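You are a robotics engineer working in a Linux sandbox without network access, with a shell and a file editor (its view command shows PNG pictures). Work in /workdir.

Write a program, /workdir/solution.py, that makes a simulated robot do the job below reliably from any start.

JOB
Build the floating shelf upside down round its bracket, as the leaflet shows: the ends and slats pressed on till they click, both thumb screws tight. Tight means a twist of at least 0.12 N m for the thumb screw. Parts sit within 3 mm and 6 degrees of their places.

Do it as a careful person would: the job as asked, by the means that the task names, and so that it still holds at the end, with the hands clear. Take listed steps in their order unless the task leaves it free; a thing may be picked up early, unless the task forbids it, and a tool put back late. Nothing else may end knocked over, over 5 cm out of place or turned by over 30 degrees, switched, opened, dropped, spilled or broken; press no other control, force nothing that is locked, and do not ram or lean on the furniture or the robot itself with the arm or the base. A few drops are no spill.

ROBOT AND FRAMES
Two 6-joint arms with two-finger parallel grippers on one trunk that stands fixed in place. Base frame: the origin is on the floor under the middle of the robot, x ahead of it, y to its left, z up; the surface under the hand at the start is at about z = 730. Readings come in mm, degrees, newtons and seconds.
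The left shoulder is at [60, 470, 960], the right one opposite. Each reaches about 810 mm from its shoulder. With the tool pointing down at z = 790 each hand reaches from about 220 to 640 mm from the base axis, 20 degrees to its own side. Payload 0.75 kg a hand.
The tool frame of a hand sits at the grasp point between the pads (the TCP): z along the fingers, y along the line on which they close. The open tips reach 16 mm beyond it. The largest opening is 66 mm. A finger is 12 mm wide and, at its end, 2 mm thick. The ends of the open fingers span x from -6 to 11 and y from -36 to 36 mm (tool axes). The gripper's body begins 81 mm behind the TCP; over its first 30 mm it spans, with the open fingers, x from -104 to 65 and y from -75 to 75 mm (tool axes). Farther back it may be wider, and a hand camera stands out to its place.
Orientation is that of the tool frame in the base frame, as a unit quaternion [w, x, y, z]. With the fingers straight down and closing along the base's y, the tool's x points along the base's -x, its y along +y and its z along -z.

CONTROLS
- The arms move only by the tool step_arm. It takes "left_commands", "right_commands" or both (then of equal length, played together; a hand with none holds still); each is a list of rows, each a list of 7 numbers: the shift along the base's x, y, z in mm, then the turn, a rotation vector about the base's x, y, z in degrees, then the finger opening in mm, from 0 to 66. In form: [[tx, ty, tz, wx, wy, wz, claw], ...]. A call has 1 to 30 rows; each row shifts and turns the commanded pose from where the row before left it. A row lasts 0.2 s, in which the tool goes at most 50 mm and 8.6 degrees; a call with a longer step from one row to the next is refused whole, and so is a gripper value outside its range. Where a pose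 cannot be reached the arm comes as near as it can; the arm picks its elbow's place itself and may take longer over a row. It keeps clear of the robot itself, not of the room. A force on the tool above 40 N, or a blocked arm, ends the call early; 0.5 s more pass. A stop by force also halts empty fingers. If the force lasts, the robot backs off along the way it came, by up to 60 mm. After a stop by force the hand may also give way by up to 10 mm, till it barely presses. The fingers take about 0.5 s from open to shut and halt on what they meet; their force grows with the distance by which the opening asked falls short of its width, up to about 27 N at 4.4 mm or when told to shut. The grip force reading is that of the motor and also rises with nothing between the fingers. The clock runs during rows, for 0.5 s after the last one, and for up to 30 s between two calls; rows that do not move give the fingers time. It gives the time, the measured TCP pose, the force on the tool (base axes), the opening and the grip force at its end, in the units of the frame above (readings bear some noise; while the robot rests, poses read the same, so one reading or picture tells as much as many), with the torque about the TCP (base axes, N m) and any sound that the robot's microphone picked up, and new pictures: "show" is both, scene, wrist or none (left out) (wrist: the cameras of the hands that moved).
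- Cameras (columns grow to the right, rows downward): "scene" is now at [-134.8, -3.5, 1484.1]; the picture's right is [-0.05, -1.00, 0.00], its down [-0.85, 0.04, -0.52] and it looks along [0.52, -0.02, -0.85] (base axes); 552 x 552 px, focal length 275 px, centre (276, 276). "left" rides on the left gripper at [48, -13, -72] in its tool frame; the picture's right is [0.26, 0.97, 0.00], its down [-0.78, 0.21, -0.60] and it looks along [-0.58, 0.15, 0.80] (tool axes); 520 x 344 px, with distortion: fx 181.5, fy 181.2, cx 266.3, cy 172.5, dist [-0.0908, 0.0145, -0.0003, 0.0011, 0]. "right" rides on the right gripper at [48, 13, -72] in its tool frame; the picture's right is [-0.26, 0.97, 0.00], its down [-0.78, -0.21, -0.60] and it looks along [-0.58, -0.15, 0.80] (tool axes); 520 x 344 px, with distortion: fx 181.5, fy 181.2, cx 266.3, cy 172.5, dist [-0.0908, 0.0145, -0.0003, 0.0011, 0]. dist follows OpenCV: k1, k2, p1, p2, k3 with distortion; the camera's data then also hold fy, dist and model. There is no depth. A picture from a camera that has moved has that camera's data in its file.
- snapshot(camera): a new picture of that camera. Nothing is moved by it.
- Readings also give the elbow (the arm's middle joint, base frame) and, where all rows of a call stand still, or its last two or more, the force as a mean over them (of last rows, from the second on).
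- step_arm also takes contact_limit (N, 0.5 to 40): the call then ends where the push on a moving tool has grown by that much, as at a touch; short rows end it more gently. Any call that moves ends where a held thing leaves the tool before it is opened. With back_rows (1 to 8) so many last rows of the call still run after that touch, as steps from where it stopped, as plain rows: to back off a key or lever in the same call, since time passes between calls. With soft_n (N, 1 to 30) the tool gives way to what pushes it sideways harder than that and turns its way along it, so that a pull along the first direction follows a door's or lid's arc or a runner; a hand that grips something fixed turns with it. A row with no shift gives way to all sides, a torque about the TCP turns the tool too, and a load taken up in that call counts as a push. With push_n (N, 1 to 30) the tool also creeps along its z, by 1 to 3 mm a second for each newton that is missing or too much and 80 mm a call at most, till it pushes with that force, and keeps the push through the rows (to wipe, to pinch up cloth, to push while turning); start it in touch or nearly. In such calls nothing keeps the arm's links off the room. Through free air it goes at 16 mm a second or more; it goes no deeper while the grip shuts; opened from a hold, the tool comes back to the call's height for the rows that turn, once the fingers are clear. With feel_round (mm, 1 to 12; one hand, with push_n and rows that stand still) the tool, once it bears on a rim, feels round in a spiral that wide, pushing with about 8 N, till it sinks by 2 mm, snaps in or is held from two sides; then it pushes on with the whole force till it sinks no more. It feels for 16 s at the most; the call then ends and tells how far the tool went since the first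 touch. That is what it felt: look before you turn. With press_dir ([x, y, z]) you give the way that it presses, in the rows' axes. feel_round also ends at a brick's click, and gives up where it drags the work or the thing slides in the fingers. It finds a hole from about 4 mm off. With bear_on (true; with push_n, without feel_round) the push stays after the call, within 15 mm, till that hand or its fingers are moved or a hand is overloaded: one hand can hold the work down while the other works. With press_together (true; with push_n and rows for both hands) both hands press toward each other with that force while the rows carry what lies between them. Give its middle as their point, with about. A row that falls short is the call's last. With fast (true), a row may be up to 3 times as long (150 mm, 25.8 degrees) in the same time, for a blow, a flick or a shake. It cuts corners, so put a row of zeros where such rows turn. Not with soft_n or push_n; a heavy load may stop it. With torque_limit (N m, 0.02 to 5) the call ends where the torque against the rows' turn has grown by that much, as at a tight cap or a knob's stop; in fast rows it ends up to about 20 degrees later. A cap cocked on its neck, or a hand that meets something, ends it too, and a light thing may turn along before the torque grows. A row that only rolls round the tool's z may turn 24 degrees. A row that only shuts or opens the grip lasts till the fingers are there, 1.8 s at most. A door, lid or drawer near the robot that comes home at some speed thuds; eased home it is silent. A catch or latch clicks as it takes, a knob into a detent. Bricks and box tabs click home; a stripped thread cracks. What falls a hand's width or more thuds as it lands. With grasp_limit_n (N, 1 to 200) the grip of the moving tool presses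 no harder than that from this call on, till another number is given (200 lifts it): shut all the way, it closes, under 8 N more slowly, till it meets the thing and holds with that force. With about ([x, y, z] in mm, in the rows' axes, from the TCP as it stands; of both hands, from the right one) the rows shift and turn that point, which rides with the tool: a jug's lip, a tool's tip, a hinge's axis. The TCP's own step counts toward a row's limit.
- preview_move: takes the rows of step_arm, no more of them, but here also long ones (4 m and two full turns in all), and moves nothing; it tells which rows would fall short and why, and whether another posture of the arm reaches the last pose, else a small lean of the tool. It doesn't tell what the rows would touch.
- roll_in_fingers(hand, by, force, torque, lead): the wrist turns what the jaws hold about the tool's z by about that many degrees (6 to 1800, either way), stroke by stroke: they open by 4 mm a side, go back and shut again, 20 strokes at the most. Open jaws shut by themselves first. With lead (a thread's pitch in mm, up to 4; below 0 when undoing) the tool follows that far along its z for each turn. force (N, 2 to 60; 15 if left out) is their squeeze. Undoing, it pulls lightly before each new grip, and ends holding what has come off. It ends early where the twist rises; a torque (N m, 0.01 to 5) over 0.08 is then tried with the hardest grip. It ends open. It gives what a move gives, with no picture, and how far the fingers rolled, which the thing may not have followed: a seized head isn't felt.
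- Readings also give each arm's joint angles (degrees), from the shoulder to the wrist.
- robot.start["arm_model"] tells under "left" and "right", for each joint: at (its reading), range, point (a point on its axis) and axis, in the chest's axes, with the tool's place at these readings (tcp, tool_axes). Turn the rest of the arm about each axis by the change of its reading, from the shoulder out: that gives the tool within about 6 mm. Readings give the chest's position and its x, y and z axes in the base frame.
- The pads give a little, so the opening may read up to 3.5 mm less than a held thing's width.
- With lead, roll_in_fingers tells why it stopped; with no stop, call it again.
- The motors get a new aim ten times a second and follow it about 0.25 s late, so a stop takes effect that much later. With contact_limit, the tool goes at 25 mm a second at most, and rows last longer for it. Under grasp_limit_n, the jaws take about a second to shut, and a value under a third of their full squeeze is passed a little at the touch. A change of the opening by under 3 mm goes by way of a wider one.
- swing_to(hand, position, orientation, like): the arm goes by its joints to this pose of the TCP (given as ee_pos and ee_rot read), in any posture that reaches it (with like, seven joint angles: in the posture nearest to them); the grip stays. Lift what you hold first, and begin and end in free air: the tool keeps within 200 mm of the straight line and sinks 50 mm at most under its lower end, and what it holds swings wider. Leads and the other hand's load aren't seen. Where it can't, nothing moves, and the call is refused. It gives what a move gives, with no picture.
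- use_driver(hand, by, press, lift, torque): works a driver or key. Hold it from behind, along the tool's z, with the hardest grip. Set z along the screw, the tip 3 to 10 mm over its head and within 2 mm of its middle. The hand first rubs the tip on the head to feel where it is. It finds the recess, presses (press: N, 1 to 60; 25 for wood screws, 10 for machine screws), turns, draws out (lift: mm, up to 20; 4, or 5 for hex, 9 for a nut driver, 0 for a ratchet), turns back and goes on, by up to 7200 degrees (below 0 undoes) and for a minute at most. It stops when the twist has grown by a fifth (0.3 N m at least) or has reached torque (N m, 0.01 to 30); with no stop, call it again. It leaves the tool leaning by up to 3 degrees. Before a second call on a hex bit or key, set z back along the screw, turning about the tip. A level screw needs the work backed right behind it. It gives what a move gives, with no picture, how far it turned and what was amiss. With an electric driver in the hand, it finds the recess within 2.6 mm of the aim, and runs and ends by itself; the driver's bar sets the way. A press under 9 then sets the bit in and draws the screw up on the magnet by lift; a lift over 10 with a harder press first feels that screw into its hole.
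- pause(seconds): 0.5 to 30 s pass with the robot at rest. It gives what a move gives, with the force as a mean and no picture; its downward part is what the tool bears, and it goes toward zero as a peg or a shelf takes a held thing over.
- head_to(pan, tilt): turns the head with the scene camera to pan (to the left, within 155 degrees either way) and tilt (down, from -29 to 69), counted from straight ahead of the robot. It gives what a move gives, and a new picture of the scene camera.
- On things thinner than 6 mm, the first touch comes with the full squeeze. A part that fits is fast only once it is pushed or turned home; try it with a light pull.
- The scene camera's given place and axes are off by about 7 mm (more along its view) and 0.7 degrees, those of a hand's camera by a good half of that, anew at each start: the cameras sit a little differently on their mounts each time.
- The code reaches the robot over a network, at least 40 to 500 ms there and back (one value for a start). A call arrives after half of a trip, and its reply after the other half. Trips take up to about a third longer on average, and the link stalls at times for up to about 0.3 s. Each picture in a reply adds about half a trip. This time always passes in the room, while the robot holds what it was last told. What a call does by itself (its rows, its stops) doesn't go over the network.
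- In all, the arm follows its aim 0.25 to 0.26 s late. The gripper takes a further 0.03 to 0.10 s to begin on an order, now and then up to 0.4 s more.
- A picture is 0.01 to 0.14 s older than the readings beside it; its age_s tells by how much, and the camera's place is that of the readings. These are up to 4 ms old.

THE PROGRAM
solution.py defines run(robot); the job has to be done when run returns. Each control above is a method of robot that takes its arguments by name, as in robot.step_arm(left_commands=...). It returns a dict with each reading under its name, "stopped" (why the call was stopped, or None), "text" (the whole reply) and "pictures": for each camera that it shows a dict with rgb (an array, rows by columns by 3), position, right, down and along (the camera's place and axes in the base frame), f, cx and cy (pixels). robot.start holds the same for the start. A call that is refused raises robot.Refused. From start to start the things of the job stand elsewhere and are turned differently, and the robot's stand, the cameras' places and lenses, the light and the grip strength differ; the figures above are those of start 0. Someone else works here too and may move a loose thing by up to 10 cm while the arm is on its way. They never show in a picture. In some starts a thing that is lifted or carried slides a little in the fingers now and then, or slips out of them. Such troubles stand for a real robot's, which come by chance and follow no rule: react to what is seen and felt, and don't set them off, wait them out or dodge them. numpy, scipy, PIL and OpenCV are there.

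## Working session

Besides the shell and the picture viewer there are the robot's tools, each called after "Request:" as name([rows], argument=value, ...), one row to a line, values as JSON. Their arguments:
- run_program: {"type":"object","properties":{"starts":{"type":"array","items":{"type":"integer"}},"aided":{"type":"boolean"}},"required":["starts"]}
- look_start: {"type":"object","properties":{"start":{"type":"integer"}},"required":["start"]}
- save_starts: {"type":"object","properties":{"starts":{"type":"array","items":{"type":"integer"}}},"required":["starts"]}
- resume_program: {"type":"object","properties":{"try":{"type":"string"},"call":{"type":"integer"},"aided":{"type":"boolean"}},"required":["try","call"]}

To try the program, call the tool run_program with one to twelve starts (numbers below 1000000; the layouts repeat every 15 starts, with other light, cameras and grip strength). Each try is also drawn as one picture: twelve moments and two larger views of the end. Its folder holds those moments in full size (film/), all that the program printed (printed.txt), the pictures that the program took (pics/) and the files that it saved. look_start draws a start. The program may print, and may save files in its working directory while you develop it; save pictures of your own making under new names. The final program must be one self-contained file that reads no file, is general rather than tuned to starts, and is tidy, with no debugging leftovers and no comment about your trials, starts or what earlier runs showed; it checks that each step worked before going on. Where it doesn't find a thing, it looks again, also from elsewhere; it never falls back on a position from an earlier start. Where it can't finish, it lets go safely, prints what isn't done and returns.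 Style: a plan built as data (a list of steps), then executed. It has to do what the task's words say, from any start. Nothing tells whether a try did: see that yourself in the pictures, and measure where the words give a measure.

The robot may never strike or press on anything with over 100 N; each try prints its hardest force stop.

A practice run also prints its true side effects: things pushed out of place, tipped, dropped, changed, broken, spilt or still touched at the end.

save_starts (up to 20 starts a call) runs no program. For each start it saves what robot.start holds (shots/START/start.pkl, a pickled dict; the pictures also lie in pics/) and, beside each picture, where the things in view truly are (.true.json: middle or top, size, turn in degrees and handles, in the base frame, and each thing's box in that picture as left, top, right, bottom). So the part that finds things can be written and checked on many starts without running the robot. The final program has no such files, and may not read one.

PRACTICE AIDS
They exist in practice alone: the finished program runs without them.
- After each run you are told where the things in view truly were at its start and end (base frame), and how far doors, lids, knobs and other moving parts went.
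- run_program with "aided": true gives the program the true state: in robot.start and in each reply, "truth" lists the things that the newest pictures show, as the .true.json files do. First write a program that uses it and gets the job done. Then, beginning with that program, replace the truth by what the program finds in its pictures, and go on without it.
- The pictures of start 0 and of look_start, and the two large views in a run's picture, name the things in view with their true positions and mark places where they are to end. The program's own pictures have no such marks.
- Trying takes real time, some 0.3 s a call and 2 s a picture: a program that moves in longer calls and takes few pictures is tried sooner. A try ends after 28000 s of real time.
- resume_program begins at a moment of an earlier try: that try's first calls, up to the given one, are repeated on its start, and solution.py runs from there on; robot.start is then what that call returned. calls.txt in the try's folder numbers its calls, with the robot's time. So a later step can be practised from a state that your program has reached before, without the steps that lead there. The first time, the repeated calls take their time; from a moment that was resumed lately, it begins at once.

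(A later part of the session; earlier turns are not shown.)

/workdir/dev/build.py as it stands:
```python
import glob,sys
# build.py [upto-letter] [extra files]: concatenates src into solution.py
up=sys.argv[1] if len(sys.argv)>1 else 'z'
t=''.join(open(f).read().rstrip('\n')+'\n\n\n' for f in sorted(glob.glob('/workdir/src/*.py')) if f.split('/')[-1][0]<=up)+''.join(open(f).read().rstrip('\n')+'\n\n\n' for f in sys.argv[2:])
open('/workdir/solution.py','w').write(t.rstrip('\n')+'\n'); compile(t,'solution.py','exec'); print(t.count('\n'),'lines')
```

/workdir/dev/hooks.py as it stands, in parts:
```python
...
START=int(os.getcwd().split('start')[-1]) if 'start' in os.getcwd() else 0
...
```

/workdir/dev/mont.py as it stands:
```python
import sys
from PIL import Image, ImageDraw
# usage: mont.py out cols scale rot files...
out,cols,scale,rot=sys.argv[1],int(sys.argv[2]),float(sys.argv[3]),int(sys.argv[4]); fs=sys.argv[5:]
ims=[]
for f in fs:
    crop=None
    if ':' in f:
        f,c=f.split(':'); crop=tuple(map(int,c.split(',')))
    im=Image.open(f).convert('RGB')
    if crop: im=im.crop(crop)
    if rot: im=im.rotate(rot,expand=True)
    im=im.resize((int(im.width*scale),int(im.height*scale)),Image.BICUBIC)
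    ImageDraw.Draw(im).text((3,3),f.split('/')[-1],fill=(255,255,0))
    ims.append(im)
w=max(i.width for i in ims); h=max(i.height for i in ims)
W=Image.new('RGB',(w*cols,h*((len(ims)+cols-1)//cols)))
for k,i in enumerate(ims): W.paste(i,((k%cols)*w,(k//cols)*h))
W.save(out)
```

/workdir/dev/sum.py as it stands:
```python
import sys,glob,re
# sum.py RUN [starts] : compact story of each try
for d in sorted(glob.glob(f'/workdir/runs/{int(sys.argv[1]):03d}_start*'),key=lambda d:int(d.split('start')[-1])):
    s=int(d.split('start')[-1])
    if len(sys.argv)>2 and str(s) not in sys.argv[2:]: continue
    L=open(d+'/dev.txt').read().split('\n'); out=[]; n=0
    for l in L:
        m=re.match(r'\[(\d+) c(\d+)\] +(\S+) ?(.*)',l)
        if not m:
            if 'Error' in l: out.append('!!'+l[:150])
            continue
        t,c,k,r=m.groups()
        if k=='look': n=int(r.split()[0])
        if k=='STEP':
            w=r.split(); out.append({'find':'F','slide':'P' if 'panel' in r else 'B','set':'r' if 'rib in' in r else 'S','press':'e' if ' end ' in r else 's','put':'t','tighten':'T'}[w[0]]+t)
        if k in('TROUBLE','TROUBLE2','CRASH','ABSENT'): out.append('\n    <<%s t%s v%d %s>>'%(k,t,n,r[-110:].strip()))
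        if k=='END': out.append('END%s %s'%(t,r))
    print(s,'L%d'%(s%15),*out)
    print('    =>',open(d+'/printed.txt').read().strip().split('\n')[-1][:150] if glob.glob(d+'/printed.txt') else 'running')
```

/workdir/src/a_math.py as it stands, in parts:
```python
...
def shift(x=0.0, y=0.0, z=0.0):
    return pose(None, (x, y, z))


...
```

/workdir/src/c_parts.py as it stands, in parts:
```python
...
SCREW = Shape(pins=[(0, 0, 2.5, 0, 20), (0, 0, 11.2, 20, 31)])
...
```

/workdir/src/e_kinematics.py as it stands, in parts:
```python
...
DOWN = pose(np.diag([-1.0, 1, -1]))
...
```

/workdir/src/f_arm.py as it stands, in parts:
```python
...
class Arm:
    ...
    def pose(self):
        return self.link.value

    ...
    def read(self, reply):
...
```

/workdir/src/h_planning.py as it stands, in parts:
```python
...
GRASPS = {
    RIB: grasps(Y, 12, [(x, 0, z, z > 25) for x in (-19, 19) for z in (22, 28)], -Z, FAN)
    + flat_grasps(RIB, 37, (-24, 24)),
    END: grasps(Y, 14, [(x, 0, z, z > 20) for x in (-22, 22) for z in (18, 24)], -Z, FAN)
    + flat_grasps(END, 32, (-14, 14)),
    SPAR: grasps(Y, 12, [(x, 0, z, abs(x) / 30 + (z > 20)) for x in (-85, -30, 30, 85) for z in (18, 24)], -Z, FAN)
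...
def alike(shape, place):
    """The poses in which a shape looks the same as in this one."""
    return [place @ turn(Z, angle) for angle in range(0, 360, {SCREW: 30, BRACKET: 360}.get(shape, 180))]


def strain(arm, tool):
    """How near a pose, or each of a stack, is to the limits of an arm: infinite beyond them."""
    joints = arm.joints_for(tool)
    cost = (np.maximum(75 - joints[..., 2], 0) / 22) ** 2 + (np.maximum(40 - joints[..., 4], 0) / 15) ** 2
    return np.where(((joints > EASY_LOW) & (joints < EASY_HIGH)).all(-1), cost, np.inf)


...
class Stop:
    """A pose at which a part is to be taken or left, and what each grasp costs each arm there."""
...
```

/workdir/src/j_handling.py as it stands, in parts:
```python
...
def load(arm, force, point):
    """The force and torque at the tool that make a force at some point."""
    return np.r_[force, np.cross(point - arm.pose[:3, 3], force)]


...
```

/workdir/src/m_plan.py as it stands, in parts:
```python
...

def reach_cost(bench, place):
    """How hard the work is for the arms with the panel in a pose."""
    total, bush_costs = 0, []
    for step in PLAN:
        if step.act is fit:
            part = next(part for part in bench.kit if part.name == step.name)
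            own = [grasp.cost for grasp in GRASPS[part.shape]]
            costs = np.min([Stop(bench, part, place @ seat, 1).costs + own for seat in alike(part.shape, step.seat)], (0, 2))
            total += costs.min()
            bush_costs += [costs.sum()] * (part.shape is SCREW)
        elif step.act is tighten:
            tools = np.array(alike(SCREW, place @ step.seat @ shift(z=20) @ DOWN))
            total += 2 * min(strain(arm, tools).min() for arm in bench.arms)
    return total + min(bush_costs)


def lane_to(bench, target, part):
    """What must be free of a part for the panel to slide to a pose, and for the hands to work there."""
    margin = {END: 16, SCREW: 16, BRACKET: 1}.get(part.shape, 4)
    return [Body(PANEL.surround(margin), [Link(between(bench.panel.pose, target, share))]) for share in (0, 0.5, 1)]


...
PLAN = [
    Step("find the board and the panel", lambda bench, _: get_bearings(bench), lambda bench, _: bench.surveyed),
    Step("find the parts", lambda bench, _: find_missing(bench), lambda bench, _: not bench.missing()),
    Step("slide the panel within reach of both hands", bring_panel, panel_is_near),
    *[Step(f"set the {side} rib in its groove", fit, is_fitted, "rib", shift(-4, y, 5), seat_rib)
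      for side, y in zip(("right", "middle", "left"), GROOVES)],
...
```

```bash
cd /workdir; python - <<'E'
import re
f='src/m_plan.py'; t=open(f).read()
old=t[t.index('def reach_cost'):t.index('def lane_to')]
new='''def reach_cost(bench, place):
    """How hard the work is for the arms with the panel in a pose."""
    total, bush_costs = 0, []
    for step in PLAN:
        if step.act is fit:
            part = next(part for part in bench.kit if part.name == step.name)
            costs = np.array([Stop(bench, part, place @ seat, 1).costs for seat in alike(part.shape, step.seat)])
            costs += [grasp.cost for grasp in GRASPS[part.shape]]
            if step.how is seat_slat:
                costs += Stop(bench, part, part.pose).costs
            total += min(costs.min(), 40)
            bush_costs += [costs.min((0, 2)).sum()] * (part.shape is SCREW)
        elif step.act is tighten:
            tools = np.array(alike(SCREW, place @ step.seat @ shift(z=20) @ DOWN))
            total += 2 * min(strain(arm, tools).min() for arm in bench.arms)
    return total + min(bush_costs)


'''
open(f,'w').write(t.replace(old,new))
E
export OMP_NUM_THREADS=1 OPENBLAS_NUM_THREADS=1; (python dev/dry.py 0 1 2 3 4 5 6 7 > /tmp/a.txt 2>&1 & python dev/dry.py 8 9 10 11 12 13 14 > /tmp/b.txt 2>&1; wait); cat /tmp/a.txt /tmp/b.txt
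```

```text
0 24s t:L4>(144,295) DRAG10:3 r:L5>(-112,32) r:R1 r:L3 r:L1 s:L3 e:L5>(-112,0) e:R1 e:L1 b:R2 p:R2 d:R1 t:L5 t:L1
1 26s r:L2>(-112,0) t:L2>(144,295) DRAG-30:3 r:R1 r:L1 r:L1 s:L2 e:L5>(-112,16) e:R1 e:L1 b:L2 p:R4 d:R2 t:L2 t:L1
2 25s t:L3>(144,355) DRAG-30:6 r:L5>(-112,0) r:R1 r:L4 r:L1 s:L4 e:L5>(-112,0) e:R1 e:L1 b:R2 p:R4 d:R2 t:L7 t:L2
3 24s r:L2>(-112,0) DRAG-30:6 r:R1 r:L3 r:L1 s:L4 e:L5>(-112,16) e:R1 e:L1 b:R2 p:R4 d:R2 t:L6 t:L2
4 75s e:L2>(-48,208) DRAG-30:6 r:L5>(-112,16) r:R1 r:L4 r:L1 PASSs:L23>(112,160) s:L4 e:L4>(-112,16) e:R1 e:L1 b:R2 p:R4 d:R2 t:L6 t:L2
5 51s r:L2>(-112,0) DRAG-30:6 PASSr:R16>(-112,-176) r:R1 r:R1 r:L1 s:L4 e:L5>(-112,0) e:R1 e:L1 b:R2 p:R4 d:R2 t:L6 t:L2
6 37s DRAG35:4 r:L5>(-112,32) r:R1 r:L5>(-112,32) r:R1 r:L2 s:L5 e:L6>(-112,192) e:R2 e:L1 b:R2 p:R3 d:R2 t:L5>(-16,144) t:R2 t:L1
7 43s b:R5>(-104,27) DRAG35:4 r:L5>(-112,64) r:R1 r:L6>(-112,32) r:R1 r:L2 s:L5 e:L5>(-112,32) e:R1 e:L1 b:R2 p:R3 d:R2 t:L6>(-16,144) t:R2 t:L6
8 48s t:L7>(144,295) DRAG-30:3 r:L5>(-80,160) r:R1 r:L5>(-112,176) r:R1 r:L5>(-160,304) r:R2 s:R5 e:L5>(-112,224) e:R1 e:L3 b:R2 p:R1 d:R1 t:L8>(-15,79) t:R1 t:L5
9 15s e:R2>(-112,-16) DRAG35:2 r:R2 r:L5 r:L2 s:L4 e:R1 e:L1 b:R2 p:R2 d:R1 t:L6>(-16,144) t:R2 t:L2
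10 61s b:R6>(-104,-27) DRAG-30:6 r:L5>(-112,0) r:R1 r:L4 r:L2 s:L4 e:L5>(-112,-16) e:R1 e:L1 b:R2 p:R4 d:R2 PASSt:R9 t:L1
11 64s DRAG35:2 r:L5>(-112,16) r:R1 r:L5 r:L2 s:L4 e:L5>(-160,240) e:R1 e:L1 b:R2 p:R2 d:R1 PASSt:R9 t:L2
12 21s DRAG5:5 r:L5>(-112,32) r:R1 r:L5>(-112,32) r:R1 r:L2 s:L5 e:L5>(-112,0) e:R1 e:L1 b:R2 p:R4 d:R2 t:L7 t:L1
13 38s s:L5>(32,272) DRAG55:4 r:R1 r:L5>(-144,240) r:R2 r:L2 s:L5 e:L6>(-96,192) e:R2 e:L1 b:R2 p:R4 d:R2 t:L7 t:L2
14 49s e:L2>(-16,288) t:L2>(144,355) DRAG10:3 PASSr:R16>(-112,16) r:R1 r:L3 r:L1 s:L3 e:L5>(-112,0) e:R1 e:L1 b:R2 p:R2 d:R1 t:L5 t:L1
```

```bash
cd /workdir; python dev/build.py z dev/hooks.py
```

```text
2419 lines
```

Request:
run_program(starts=[12,9,0,10], aided=true)

```text
start 12: the program ran to its end; ended at 890 s after 493 calls; force stops 0; side effects: none; picture: runs/038_start12/film.png
truly, at the start (base frame, mm): notched rib middle [370.0, 220.0, 757.0], turned -87.0 degrees; notched rib middle [374.0, 268.0, 757.0], turned -90.0 degrees; notched rib middle [378.0, 316.0, 757.0], turned -93.0 degrees; long spar middle [475.0, 165.0, 755.0], turned 0.0 degrees; wall bracket middle [373.0, -50.0, 754.0], turned -90.0 degrees; shelf end piece middle [515.0, 235.0, 758.0], turned -92.0 degrees; shelf end piece middle [515.0, 295.0, 758.0], turned -88.0 degrees; plain slat middle [475.0, -388.0, 754.0], turned 0.0 degrees; drilled slat middle [475.0, -298.0, 754.0], turned 0.0 degrees; thumb screw middle [500.0, 348.0, 754.0], turned 158.0 degrees; thumb screw middle [576.0, 342.0, 754.0], turned -126.0 degrees; floating shelf parts board middle [475.0, -50.0, 746.0], turned -90.0 degrees; shelf top panel middle [574.0, -50.0, 763.0], turned -90.0 degrees
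truly, at the end (base frame, mm): notched rib middle [491.0, -98.0, 762.0], turned 89.0 degrees; notched rib middle [492.0, -38.0, 762.0], turned 89.0 degrees; notched rib middle [493.0, 22.0, 762.0], turned 89.0 degrees; long spar middle [492.0, -37.0, 765.0], turned -91.0 degrees; wall bracket middle [373.0, -50.0, 754.0], turned -90.0 degrees; shelf end piece middle [515.0, 235.0, 758.0], turned -92.0 degrees; shelf end piece middle [365.0, -54.0, 758.0], turned 180.0 degrees; plain slat middle [475.0, -388.0, 754.0], turned 0.0 degrees; drilled slat middle [475.0, -298.0, 754.0], turned 0.0 degrees; thumb screw middle [500.0, 348.0, 754.0], turned 158.0 degrees; thumb screw middle [576.0, 342.0, 754.0], turned -126.0 degrees; round foot middle [570.0, -545.0, 739.0], turned -90.0 degrees; finial collar middle [570.0, -625.0, 735.0], turned -90.0 degrees; ball bead middle [570.0, -715.0, 744.0], turned -90.0 degrees; tapered stem middle [660.0, -545.0, 741.0], turned -90.0 degrees; candle cup middle [660.0, -625.0, 747.0], turned -90.0 degrees
Could not press the right end on: the right arm was stopped: stopped in row 9 (right hand): the held thing left the tool; the commanded pose is now the measured one
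Could not find the parts: not found: end
Could not find the parts: not found: end
Could not find the parts: not found: end
Could not find the parts: not found: end
Could not find the parts: not found: end
Not done: find the parts; press the right end on; press the left end on; slide the bracket through the spar; press the plain slat on; press the drilled slat on; put the right thumb screw in; tighten the right thumb screw; put the left thumb screw in; tighten the left thumb screw

start 9: the program ran to its end; ended at 1510 s after 881 calls; force stops 1, the hardest at 43 N; side effects: none; picture: runs/038_start9/film.png
truly, at the start (base frame, mm): notched rib middle [311.0, 85.0, 757.0], turned 92.0 degrees; notched rib middle [324.0, 218.0, 757.0], turned -90.0 degrees; notched rib middle [555.0, 297.0, 757.0], turned 93.0 degrees; long spar middle [425.0, 115.0, 755.0], turned 0.0 degrees; wall bracket middle [323.0, -100.0, 754.0], turned -90.0 degrees; shelf end piece middle [415.0, -144.0, 758.0], turned -157.0 degrees; shelf end piece middle [474.0, 195.0, 758.0], turned -76.0 degrees; plain slat middle [425.0, -438.0, 754.0], turned 0.0 degrees; drilled slat middle [425.0, -348.0, 754.0], turned 0.0 degrees; thumb screw middle [609.0, 181.0, 745.0], turned 46.0 degrees; thumb screw middle [604.0, 126.0, 745.0], turned 119.0 degrees; floating shelf parts board middle [425.0, -100.0, 746.0], turned -90.0 degrees; shelf top panel middle [524.0, -100.0, 763.0], turned -90.0 degrees
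truly, at the end (base frame, mm): long spar middle [418.0, -64.0, 765.0], turned -88.0 degrees; wall bracket middle [414.0, -64.0, 764.0], turned -88.0 degrees; shelf end piece middle [424.0, -227.0, 768.0], turned 92.0 degrees; shelf end piece middle [412.0, 99.0, 768.0], turned -88.0 degrees; plain slat middle [446.0, -63.0, 784.0], turned -88.0 degrees; drilled slat middle [390.0, -65.0, 784.0], turned 92.0 degrees; thumb screw middle [395.0, -175.0, 783.0], turned 22.0 degrees; thumb screw middle [386.0, 45.0, 783.0], turned -138.0 degrees; round foot middle [520.0, -595.0, 739.0], turned -90.0 degrees; finial collar middle [520.0, -675.0, 735.0], turned -90.0 degrees; tapered stem middle [610.0, -595.0, 741.0], turned -90.0 degrees; candle cup middle [610.0, -675.0, 747.0], turned -90.0 degrees
Could not find the parts: not found: rib
Could not set the middle rib in its groove: the fingers missed the rib
Could not set the middle rib in its groove: the left arm was stopped: stopped in row 18 (left hand): the force on the tool passed its limit at 43 N (the readings are from after the stop); the commanded pose is now the measured one
The shelf is built, and both thumb screws are tight.

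start 0: the program ran to its end; ended at 1378 s after 759 calls; force stops 0; side effects: none; picture: runs/038_start0/film.png
truly, at the start (base frame, mm): notched rib middle [412.0, 195.0, 757.0], turned -92.0 degrees; notched rib middle [304.0, 247.0, 757.0], turned -4.0 degrees; notched rib middle [352.0, 295.0, 757.0], turned -175.0 degrees; long spar middle [425.0, 165.0, 755.0], turned 0.0 degrees; wall bracket middle [323.0, -50.0, 754.0], turned -90.0 degrees; shelf end piece middle [459.0, 255.0, 758.0], turned 96.0 degrees; shelf end piece middle [465.0, 295.0, 758.0], turned -88.0 degrees; plain slat middle [425.0, -388.0, 754.0], turned 0.0 degrees; drilled slat middle [425.0, -298.0, 754.0], turned 0.0 degrees; thumb screw middle [436.0, 348.0, 754.0], turned -176.0 degrees; thumb screw middle [418.0, -34.0, 754.0], turned -84.0 degrees; floating shelf parts board middle [425.0, -50.0, 746.0], turned -90.0 degrees; shelf top panel middle [524.0, -50.0, 763.0], turned -90.0 degrees
truly, at the end (base frame, mm): long spar middle [427.0, -35.0, 765.0], turned -92.0 degrees; wall bracket middle [422.0, -35.0, 764.0], turned -92.0 degrees; shelf end piece middle [420.0, -198.0, 768.0], turned 88.0 degrees; shelf end piece middle [433.0, 128.0, 768.0], turned -93.0 degrees; plain slat middle [454.0, -36.0, 784.0], turned -92.0 degrees; drilled slat middle [398.0, -34.0, 784.0], turned -92.0 degrees; thumb screw middle [394.0, -144.0, 783.0], turned 153.0 degrees; thumb screw middle [403.0, 76.0, 783.0], turned 68.0 degrees; round foot middle [520.0, -545.0, 739.0], turned -90.0 degrees; finial collar middle [520.0, -625.0, 735.0], turned -90.0 degrees; ball bead middle [520.0, -715.0, 744.0], turned -90.0 degrees; tapered stem middle [610.0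, -545.0, 741.0], turned -90.0 degrees; candle cup middle [610.0, -625.0, 747.0], turned -90.0 degrees
Could not find the parts: not found: bracket
The shelf is built, and both thumb screws are tight.

start 10: the program ran to its end; ended at 1547 s after 892 calls; force stops 0; side effects: none; picture: runs/038_start10/film.png
truly, at the start (base frame, mm): notched rib middle [370.0, 270.0, 757.0], turned -87.0 degrees; notched rib middle [349.0, 185.0, 757.0], turned 91.0 degrees; notched rib middle [378.0, 366.0, 757.0], turned -93.0 degrees; long spar middle [475.0, 215.0, 755.0], turned 0.0 degrees; wall bracket middle [441.0, -4.0, 751.0], turned -90.0 degrees; shelf end piece middle [490.0, 253.0, 758.0], turned -102.0 degrees; shelf end piece middle [515.0, 345.0, 758.0], turned -88.0 degrees; plain slat middle [475.0, -338.0, 754.0], turned 0.0 degrees; drilled slat middle [475.0, -248.0, 754.0], turned 0.0 degrees; thumb screw middle [696.0, 369.0, 745.0], turned 42.0 degrees; thumb screw middle [329.0, 146.0, 754.0], turned -98.0 degrees; floating shelf parts board middle [475.0, 0.0, 746.0], turned -90.0 degrees; shelf top panel middle [574.0, 0.0, 763.0], turned -90.0 degrees
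truly, at the end (base frame, mm): long spar middle [481.0, -26.0, 765.0], turned -89.0 degrees; wall bracket middle [477.0, -26.0, 764.0], turned -89.0 degrees; plain slat middle [509.0, -26.0, 784.0], turned -89.0 degrees; drilled slat middle [453.0, -27.0, 784.0], turned -89.0 degrees; thumb screw middle [455.0, -137.0, 783.0], turned -115.0 degrees; thumb screw middle [451.0, 83.0, 783.0], turned 147.0 degrees; round foot middle [570.0, -495.0, 739.0], turned -90.0 degrees; finial collar middle [570.0, -575.0, 735.0], turned -90.0 degrees; ball bead middle [570.0, -665.0, 744.0], turned -90.0 degrees; tapered stem middle [660.0, -495.0, 741.0], turned -90.0 degrees
Could not press the drilled slat on: the drilled slat did not click
Could not press the drilled slat on: the drilled slat did not click
The shelf is built, and both thumb screws are tight.
```

```bash
cd /workdir; python dev/sum.py 38
cp -r src src_038; ls runs/038_start9 | grep -v '^v' | head -20; du -sh runs/038*
```

```text
0 L0 F0 F48 
    <<TROUBLE t145 v24 find the parts not found: bracket>> F150 P188 r286 r396 r448 S498 e568 e681 B733 s809 s880 t951 T1008 t1153 T1215 END1378 cpu 143.37
    => The shelf is built, and both thumb screws are tight.
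9 L9 F0 F44 
    <<TROUBLE t273 v45 find the parts not found: rib>> F278 P313 r381 r435 
    <<TROUBLE t479 v81 set the middle rib in its groove the fingers missed the rib>> r482 
    <<TROUBLE t499 v82 l passed its limit at 43 N (the readings are from after the stop); the commanded pose is now the measured one>> r506 r554 S603 e677 e762 B810 s875 s941 t1021 T1128 t1283 T1339 END1509 cpu 144.55
    => The shelf is built, and both thumb screws are tight.
10 L10 F0 F45 P156 r237 r341 r396 S445 e503 e612 B664 s733 s834 
    <<TROUBLE t938 v164 press the drilled slat on the drilled slat did not click>> s942 
    <<TROUBLE t1051 v180 press the drilled slat on the drilled slat did not click>> s1055 t1122 T1221 t1355 T1408 END1546 cpu 186.70
    => The shelf is built, and both thumb screws are tight.
12 L12 F0 F45 P156 r197 r311 r366 S415 e472 
    <<TROUBLE t548 v86 pped: stopped in row 9 (right hand): the held thing left the tool; the commanded pose is now the measured one>> F555 
    <<TROUBLE t604 v101 find the parts not found: end>> F611 
    <<TROUBLE t665 v116 find the parts not found: end>> F671 
    <<TROUBLE t742 v134 find the parts not found: end>> F746 
    <<TROUBLE t802 v149 find the parts not found: end>> F808 
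    <<TROUBLE t881 v167 find the parts not found: end>> END890 cpu 133.33
    => Not done: find the parts; press the right end on; press the left end on; slide the bracket through the spar; press the plain slat on; press the drille
calls.txt
cl.pkl
dev.txt
film
film.png
pics
printed.txt
solution.py
203M	runs/038_start0
224M	runs/038_start10
149M	runs/038_start12
221M	runs/038_start9
```

View /workdir/runs/038_start0/film.png

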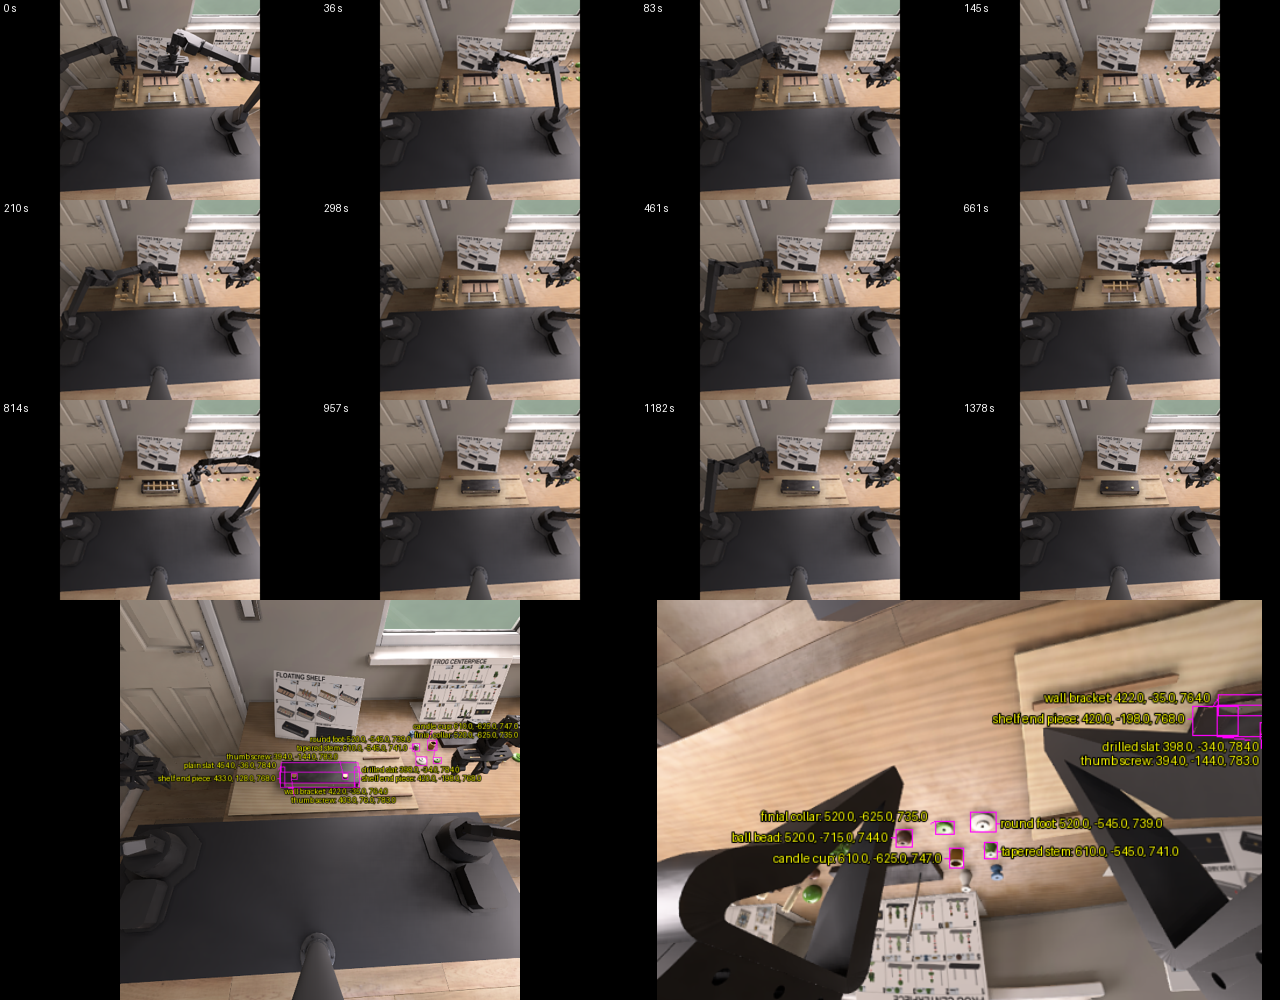

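```bash
cd /workdir; grep -n "" runs/038_start12/dev.txt | awk -F'[][ ]' '$2>=472 && $2<=612' | cut -c1-230 | cut -d: -f2-
```

```text
[472 c264]  look 74 l 0.3s [0.1 -0.3 -0.3 -0.1 0.1 -0.] P0.59/273 B0.62/149 panel:0.59/273[2.5 -1.2 0. 0. 0. 0.1] E[-15.4 -3.2 0.] t0.0/0
[472 c265]  look 75 l 0.2s [-0.1 -0.1 -0.2 -0.1 -0. -0.] P0.56/274 B0.65/146 spar:0.78/128[0.1 -0.6 -1.1 -0.2 0.2 0.3] E[-15. -3.9 -1.1] t0.3/0
[472 c265] FINAL spar [0.11 -0.57 -1.14 -0.18 0.18 0.3] high -0.65 (np.float64(0.7825956579732363), 128)
[472 c265] STEP press the right end on
[472 c265] LEG end 5.34 left Stop [-27. 0. 27. 179. 0. 16.] [348.72 -51.06 739.] -91.37
[488 c267]  look 76 l 0.2s [0.7 0.1 0.2 0. 0.1 0.1] P0.84/118 B0.71/246 end:0.83/96[-0.3 -0.4 0. 0. 0. 0.1] E[-6.6 -4.2 -0.8] t0.0/0
[492 c269]  look 77 l 0.2s [-0.5 -0. 0.1 0. -0. -0.] P0.80/154 B0.91/94 end:0.74/145[0. -0.3 0. 0. 0. -0.] E[-6.5 -4.5 -0.8] t0.0/0
[494 c271]  look 78 l 0.2s [0. -0. 0. -0.1 0. 0.] P0.87/120 B0.77/84 end:0.77/172[-0.1 0.2 0. 0. 0. 0.] E[-6.7 -4.3 -0.8] t0.0/0
[499 c274] at end [-0.63 0.38 -0.7 -0.04 0.04 0.21]
[502 c277]  look 79 l 0.2s [-0.2 0.1 -0.1 0. 0.1 0.] P0.80/155 B0.72/114 end:0.82/174[0.3 -0.3 0.4 0.1 -0.1 -0.1] E[-7.2 -4.6 0.1] t0.5/0
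[512 c280]  look 80 l 0.2s [-0. 0.2 0.2 -0.1 0.2 0.1] P0.82/201 B0.71/237 end:0.86/176[0.1 0. 0.1 -0.1 -0. 0.1] E[-16.5 -0.7 0.1] t0.3/0
[514 c282]  look 81 l 0.2s [0. 0.1 -0.1 0. -0. 0.] P0.91/146 B0.75/209 end:0.82/176[-0.1 0. 0. 0. 0.1 0.] E[-16.2 -1.2 -0.2] t0.2/0
[516 c284]  look 82 l 0.2s [0.2 0.2 -0.2 -0. 0.1 0.1] P0.91/123 B0.76/186 end:0.77/172[-1.1 0.1 -2.5 0.2 4.1 0.2] E[-17. -0.6 0.3] t4.3/5
[524 c290]  look 83 l 0.2s [-0.1 0. 0.4 -0. -0. -0.1] P0.84/152 B0.74/248 end:0.74/166[0.1 -0. 0. 0. 0. 0.1] E[-16.2 -1.2 -0.8] t0.0/0
[524 c290] LEG end 0.60 right Stop [26. 0. 28. 0. 180. 0.] [469.84 -204.87 749.] 177.90
[532 c293]  look 84 r 0.2s [0.3 -0.3 -0.1 0. 0. -0.1] P0.74/219 B0.55/244 end:0.77/96[0.3 0.4 0. 0. 0. 0.8] E[-15.7 -1.5 -0.8] t0.0/0
[537 c295]  look 85 r 0.3s [-0.2 -0. -0.3 -0.1 -0.1 0.] P0.83/119 B0.56/205 end:0.86/99[-0.1 -0.2 0. 0. 0. -0.6] E[-16. -1.4 -0.8] t0.0/0
[539 c297]  look 86 r 0.2s [-0.1 -0.2 0. -0.1 -0. -0.1] P0.76/141 B0.59/181 end:0.73/159[0.1 0.1 0. 0. 0. 0.2] E[-15.8 -1.5 -0.8] t0.0/0
[544 c301] at end [0.94 -0.36 -0.85 -0.1 0.13 0.47]
[548 c303]  >> step_arm stopped in row 9 (right hand): the held thing left the tool; the commanded pose is now the measured one
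[548 c303] TROUBLE press the right end on the right arm was stopped: stopped in row 9 (right hand): the held thing left the tool; the commanded pose is now the measured one 
[555 c308] STEP find the parts
[558 c310]  look 87 r 0.2s [-0.1 0.4 -0.5 0. -0.1 0.1] P0.77/192 B0.56/244 
[563 c312]  look 88 r 0.2s [-0. 0.2 0.6 0. 0.1 0.2] P0.73/270 B0.50/280 
[567 c314]  look 89 r 0.2s [0.2 0.2 -0.4 -0.1 -0. 0.1] P0.69/182 B0.67/186 
[571 c316]  look 90 r 0.3s [-0.3 0. -0.1 -0.1 -0.2 0.1] P0.73/383 B0.52/140 
[578 c318]  look 91 r 0.2s [0.1 -0.3 -0.3 -0. -0. 0.2] P0.80/156 B0.61/163 
[580 c320]  look 92 r 0.1s [0.1 -0.3 -0.2 0. 0. 0.1] P0.00/0 B0.66/143 
[583 c322]  look 93 r 0.2s [-0.2 -0.3 0. -0.1 0.1 -0.2] P0.67/132 B0.52/210 
[585 c324]  look 94 r 0.2s [-0.1 -0.3 0.2 0.1 0.1 -0.] P0.00/0 B0.57/350 
[588 c326]  look 95 r 0.2s [-0.1 0.3 -0. 0.1 -0.1 0.1] P0.70/135 B0.64/330 
[593 c329]  look 96 l 0.1s [0.4 0.1 0.2 -0. 0.1 0.] P0.00/0 B0.75/290 
[596 c331]  look 97 l 0.1s [-0.2 0.2 -0.1 -0. -0.1 -0.1] P0.76/232 B0.81/120 
[598 c333]  look 98 l 0.1s [-0.2 0.1 -0.5 0. -0.1 -0.1] P0.90/40 B0.82/173 
[600 c335]  look 99 l 0.2s [-0.5 -0.5 -0.2 0.1 -0.1 0.] P0.82/153 B0.69/199 
[602 c337]  look 100 l 0.2s [0.5 0.1 0.2 -0.1 0.1 0.1] P0.73/351 B0.66/225 
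[604 c339]  look 101 l 0.2s [-0.1 0.3 0.2 0. 0.1 -0.] P0.75/130 B0.58/382 
[604 c339] TROUBLE find the parts not found: end 
[611 c341] STEP find the parts
```

```bash
cd /workdir; python dev/mont.py pics/a.png 3 0.6 0 runs/038_start12/v0{82,83,86,87,88,89}.jpg; cat > dev/q.py <<'E'
import pickle,sys,numpy as np
# q.py RUN START n... : truth in views
d=f'/workdir/runs/{int(sys.argv[1]):03d}_start{sys.argv[2]}'
key=[a for a in sys.argv[3:] if not a.isdigit()]
for n in [a for a in sys.argv[3:] if a.isdigit()]:
    v=pickle.load(open(f'{d}/v{int(n):03d}.pkl','rb'))
    print(n,' '.join('%s(%d,%d,%d)y%dt%d'%(x['name'].split()[-1][:4],*x['centre'],x['yaw'],x['tilt']) for x in v['truth'] or [] if any(k in x['name'] for k in key)))
E
python dev/q.py 38 12 80 82 83 86 87 88 end panel
```

```text
80 piec(515,235,758)y-92t0 piec(362,-46,805)y180t0 pane(496,-38,763)y-91t0
82 piec(515,235,758)y-92t0 piec(364,-47,765)y-179t5 pane(496,-38,763)y-91t0
83 piec(515,235,758)y-92t0 piec(365,-50,758)y-180t0 pane(496,-38,763)y-91t0
86 piec(515,235,758)y-92t0 piec(365,-50,758)y-180t0 pane(496,-38,763)y-91t0
87 piec(515,235,758)y-92t0 piec(365,-54,758)y180t0 pane(496,-38,763)y-91t0
88 piec(515,235,758)y-92t0 piec(365,-54,758)y180t0 pane(496,-38,763)y-91t0
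```

View /workdir/pics/a.png

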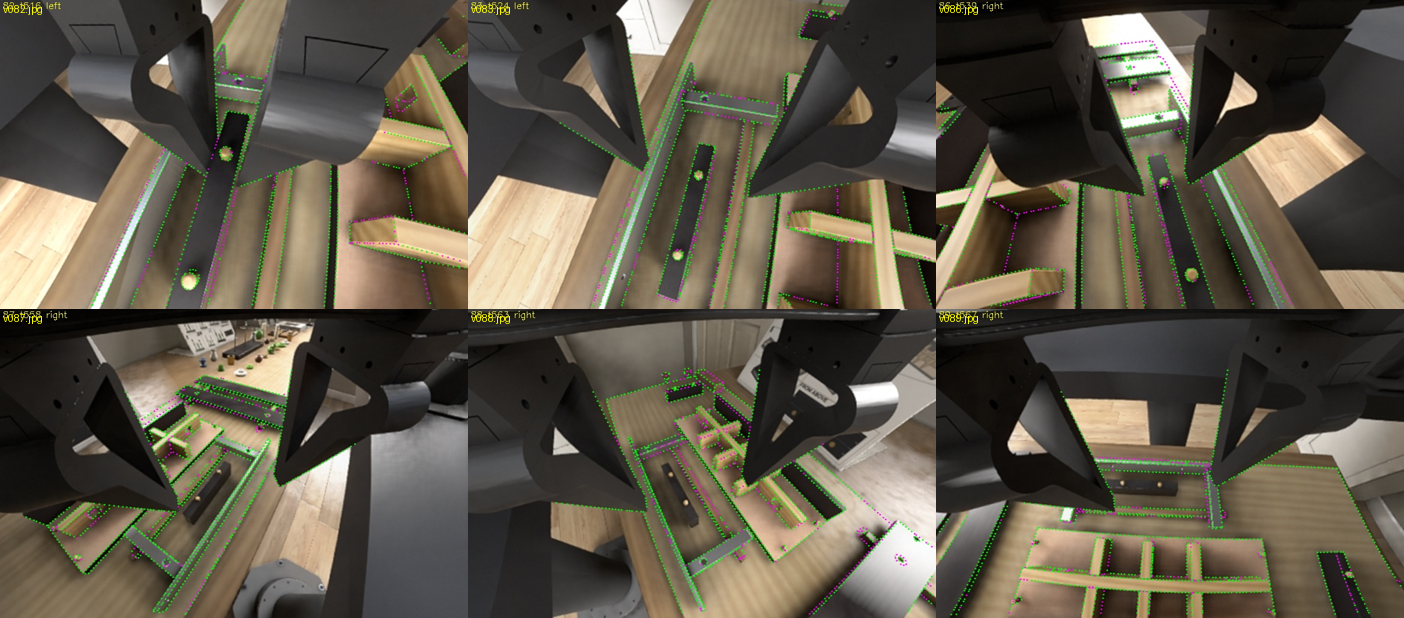

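```bash
cd /workdir; cat > dev/w.sh <<'E'
#!/bin/bash
# w.sh RUN START t0 t1 [width]
awk -F'[][ ]' -v a=$3 -v b=$4 '/^\[/{on=($2>=a && $2<=b)} on' /workdir/runs/$(printf %03d $1)_start$2/dev.txt | sed 's/np.float64//g; s/-0\. /0 /g; s/\. / /g; s/\.\]/]/g; s/ c[0-9]*\]/]/; s/\(0\.[0-9][0-9]\)[0-9]*/\1/g' | cut -c1-${5:-200}
E
chmod +x dev/w.sh; dev/w.sh 38 9 0 313 150 | grep -v ' look ' ; dev/w.sh 38 9 435 520
```

```text
[0] STEP find the board and the panel
[8] scene [423.7 -93.62 739] 0.21 [523.67 -93.84 739] ((0.79), 163)
[44] STEP find the parts
[77] found drilled slat 0.99 [423.76 -339.77 754] 0.00
[77] found bracket 0.85 [323.09 -89.31 754.5] 0.00
[77] found plain slat 0.85 [423.84 -429.54 754] 0.00
[77] found spar 0.52 [427.23 125.06 755] 0.00
[77] found end 0.85 [415.31 -136.33 757.25] 0.00
[77] found rib 0.65 [312.72 93.44 757.5] 0.00
[77] found rib 0.55 [326.35 225.34 757.5] 0.00
[111] found end 0.77 [477.12 202.57 757.25] 0.00
[230] screw [608 132.64 754] [((0.62), 8), ((0.62), 7), ((0.61), 8), ((0.59), 8), ((0.59), 10), ((0.58), 6)]
[253] screw [608 -577.36 736] [((0.37), 131), ((0.3), 118), ((0.27), 99), ((0.26), 111), ((0.23), 119), ((0.22), 158)]
[273] screw [610.5 187.64 760] [((0.6), 3), ((0.6), 4), ((0.59), 5), ((0.58), 5), ((0.54), 12), ((0.53), 11)]
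[273] TROUBLE find the parts not found: rib 
[278] STEP find the parts
[313] found rib 0.53 [559.88 303.48 757.5] 0.00
[313] STEP slide the panel within reach of both hands
[313] targets [9.1 9.6 10.3 11.3 10.7 9.9 9.4 9 8.6 8.3 8.2 8.1 8 9.5 9.3 9.2 9.1 9 9.2]
[313] LEG end 1.97 right Stop [18 0 28 180 0 0] [314.63 -102.69 739] 89.51
[435]  look 77 r 0.3s [-0.1 0.6 -0.5 0 -0.1 0.2] P0.71/575 B0.80/124 panel:0.71/575[-0.3 -0.1 0 0 0 -0.3] E[0.1 7.3 0] t0.0/0
[435]  look 78 r 0.4s [0 0 -0.2 0.1 0 0.1] P0.70/581 B0.84/124 rib:0.88/114[0.2 -0.1 -0.8 0.1 0 -0] E[-0.3 7.4 -0.3] t0.1/0
[435] FINAL rib [0.18 -0.06 -0.76 0.09 0 -0.01] high -0.75 ((0.87), 114)
[435] STEP set the middle rib in its groove
[435] LEG rib 4.28 left Stop [-28 0 28 172 0 54] [436.93 -56.56 744] -1.32
[445]  look 79 l 0.2s [0.6 -0.7 0.3 0.1 -0.1 0.1] P0.89/151 B0.62/195 rib:0.79/108[1.7 -1.8 0 0 0 -0.5] E[3.3 8.9 0.5] t0.0/0
[449]  look 80 l 0.1s [-1 -1 -0.2 0 0 0.1] P0.80/265 B0.78/145 rib:0.71/110[0.3 0.4 0 0 0 -0.2] E[3.6 9.2 0.5] t0.0/0
[451]  >> step_arm left hand out of reach, approached as far as the arm can: row 3 (row 3: the arm would meet the robot's body; short by 4.0 mm and 0.0 degrees)
[451]  look 81 l 0.1s [0.3 -0.4 0.2 0 0 0.1] P0.81/181 B0.75/107 rib:0.70/128[0 0.1 0 0 0 0.1] E[3.6 9.3 0.5] t0.0/0
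[453]  >> step_arm left hand out of reach, approached as far as the arm can: row 2 (row 2: the arm would meet the robot's body; short by 4.0 mm and 0.0 degrees)
[454]  >> step_arm left hand out of reach, approached as far as the arm can: row 6 (row 6: the arm would meet the robot's body; short by 4.0 mm and 0.0 degrees)
[457]  >> step_arm left hand out of reach, approached as far as the arm can: row 8 (row 8: the arm would meet the robot's body; short by 6.0 mm and 0.0 degrees)
[459]  >> step_arm left hand out of reach, approached as far as the arm can: row 10 (row 10: the arm would meet the robot's body; short by 5.0 mm and 0.0 degrees)
[462]  >> step_arm left hand out of reach, approached as far as the arm can: row 10 (row 10: the arm would meet the robot's body; short by 4.0 mm and 0.0 degrees)
[465]  >> step_arm left hand out of reach, approached as far as the arm can: row 10 (row 10: the arm would meet the robot's body; short by 5.0 mm and 0.0 degrees)
[467]  >> step_arm left hand out of reach, approached as far as the arm can: row 10 (row 10: the arm would meet the robot's body; short by 6.0 mm and 0.0 degrees)
[470]  >> step_arm left hand out of reach, approached as far as the arm can: row 9 (row 9: the arm would meet the robot's body; short by 6.0 mm and 0.0 degrees)
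[472]  >> step_arm left hand out of reach, approached as far as the arm can: row 9 (row 9: the arm would meet the robot's body; short by 5.0 mm and 0.0 degrees)
[472] at rib [4.36 -13.28 -50.13 -0.07 -3.64 0.32]
[479] TROUBLE set the middle rib in its groove the fingers missed the rib 
[482] STEP set the middle rib in its groove
[482] LEG rib 5.18 left Stop [28 0 34 0 -145 -0] [437.54 -56.82 744] 178.55
[494]  look 82 l 0.2s [0.6 -0.1 0 0.1 0 0.1] P0.93/123 B0.48/201 rib:0.80/108[0.1 -0.8 0 0 0 0.4] E[3.6 8.5 0.5] t0.0/0
[499]  >> step_arm stops so far: 1, the hardest at 43 N | stopped in row 18 (left hand): the force on the tool passed its limit at 43 N (the readings are from after the stop); the commanded pose is no
[499] TROUBLE set the middle rib in its groove the left arm was stopped: stopped in row 18 (left hand): the force on the tool passed its limit at 43 N (the readings are from after the stop); the comma
[500]  >> step_arm stops so far: 1, the hardest at 43 N
[501]  >> step_arm stops so far: 1, the hardest at 43 N
[504]  >> step_arm stops so far: 1, the hardest at 43 N
[505]  >> step_arm stops so far: 1, the hardest at 43 N
[506]  >> step_arm stops so far: 1, the hardest at 43 N
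[506] STEP set the middle rib in its groove
[506] LEG rib 5.20 left Stop [28 0 34 0 -145 -0] [437.5 -56.93 744] 178.78
[509]  >> step_arm stops so far: 1, the hardest at 43 N
[509]  look 83 l 0.2s [0.3 -0.4 0 0.1 -0.1 0] P0.84/181 B0.55/244 rib:0.76/104[-0.1 0.1 0 0 0 -0.2] E[3.5 8.6 0.5] t0.0/0
[513]  >> step_arm stops so far: 1, the hardest at 43 N
[513]  look 84 l 0.2s [-0.7 -0.3 0.4 -0.1 -0.1 0.1] P0.00/0 B0.65/151 rib:0.85/93[-0.2 0.1 0 0 0 0.1] E[3.4 8.7 0.5] t0.0/0
[516]  >> step_arm stops so far: 1, the hardest at 43 N
[516]  look 85 l 0.2s [0 0.2 0.2 -0.1 0 0.1] P0.00/0 B0.56/99 rib:0.80/144[0.1 0.1 0 0 0 -0.1] E[3.5 8.7 0.5] t0.0/0
[517]  >> step_arm stops so far: 1, the hardest at 43 N
[519]  >> step_arm stops so far: 1, the hardest at 43 N
[520]  >> step_arm stops so far: 1, the hardest at 43 N
[520] at rib [-0.17 0.61 -0.11 0.07 -0.08 -0.33]
```

```bash
cd /workdir; cat > /tmp/a.py <<'E'
exec(open('/workdir/dev/lib.py').read())
CL=pickle.load(open('runs/038_start9/cl.pkl','rb'))
L=open('runs/038_start9/calls.txt').read().split('\n')
for l in L:
    if any(f' {t}.' in l[:30] for t in range(445,507)): print(l[:200])
E
python /tmp/a.py | head -50; head -3 runs/038_start9/calls.txt | cut -c1-300; grep -l "robot's body" runs/*/dev.txt
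```

```text
232 445.9 s step_arm
233 446.0 s snapshot
234 449.9 s step_arm
235 450.1 s snapshot
236 451.6 s step_arm
237 451.8 s snapshot
238 453.1 s step_arm
239 454.9 s step_arm
240 457.2 s step_arm
241 459.8 s step_arm
242 462.5 s step_arm
243 465.2 s step_arm
244 467.9 s step_arm
245 470.3 s step_arm
246 472.8 s step_arm
247 474.1 s step_arm
248 475.1 s step_arm
249 477.6 s step_arm
250 479.5 s step_arm
251 480.7 s step_arm
252 482.0 s step_arm
253 485.8 s step_arm
254 489.7 s step_arm
255 491.5 s step_arm
256 493.4 s step_arm
257 494.9 s step_arm
258 495.0 s snapshot
259 499.6 s step_arm
260 500.8 s step_arm
261 501.9 s step_arm
262 504.2 s step_arm
263 505.2 s step_arm
264 506.5 s step_arm
1 3.1 s step_arm
2 4.0 s swing_to
3 7.8 s step_arm
runs/017_start0/dev.txt
runs/023_start9/dev.txt
runs/038_start9/dev.txt
```

```bash
cd /workdir; python dev/mont.py pics/a.png 3 0.6 0 runs/038_start9/v0{79,80,81,82,84,85}.jpg; python - <<'E'
import pickle,numpy as np
np.set_printoptions(precision=1,suppress=True,linewidth=200)
for n in (79,80,81,82,83,84,85):
    d=pickle.load(open(f'/workdir/runs/038_start9/v{n:03d}.pkl','rb')); print(n,d['tool'][:3,3],'z',d['tool'][:3,2]*10,'x',d['tool'][:3,0]*10,d['joints'],d['errors'][:11])
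E
```

```text
79 [333.  327.7 831.5] z [-0.3  1.6 -9.9] x [-0.   9.9  1.6] [-33.6  12.3 123.    9.2  52.5  51.3] [-0.4  0.  -0.1 -0.9 -1.1 -1.   2.1 12.1  1.   0.2 -0.2]
80 [292.3 232.3 838.8] z [ 5.8 -0.2 -8.1] x [ 8.1 -0.   5.8] [-64.7   8.3 137.3  65.6  35.9  61.3] [-0.4  0.  -0.  -0.9 -1.2 -1.   2.1 12.   1.3  0.2 -0.2]
81 [292.8 233.7 818.1] z [ 5.7 -0.1 -8.2] x [ 8.2 -0.3  5.7] [-64.4  12.3 137.3  69.4  34.3  57.6] [-0.4  0.  -0.  -0.9 -1.2 -1.   2.1 12.   1.3  0.2 -0.2]
82 [319.8 329.9 817.3] z [-0.2  1.3 -9.9] x [0.2 9.9 1.3] [-33.9  12.1 127.1   8.2  47.5  52.2] [-0.4  0.   0.  -0.9 -1.2 -1.   2.1 12.   1.4  0.2 -0.2]
83 [338.7 321.3 839.1] z [-0.1  1.2 -9.9] x [0.  9.9 1.2] [-33.2  11.4 122.1   7.6  52.4  53.1] [-0.3  0.1  0.  -0.9 -1.2 -1.   2.1 12.   1.5  0.2 -0.2]
84 [341.2 236.3 832.4] z [-5.6  0.6 -8.2] x [-8.3 -0.1  5.6] [-33.   35.7  89.4 -14.4  87.8 -26.6] [-0.4  0.   0.  -0.9 -1.2 -1.   2.1 12.   1.3  0.2 -0.2]
85 [354.6 226.5 804.2] z [-5.8  0.1 -8.2] x [-8.2  0.1  5.8] [-31.8  41.2  85.7 -17.   85.8 -23.9] [-0.4  0.1 -0.  -0.9 -1.2 -1.   2.1 12.1  1.3  0.2 -0.2]
```

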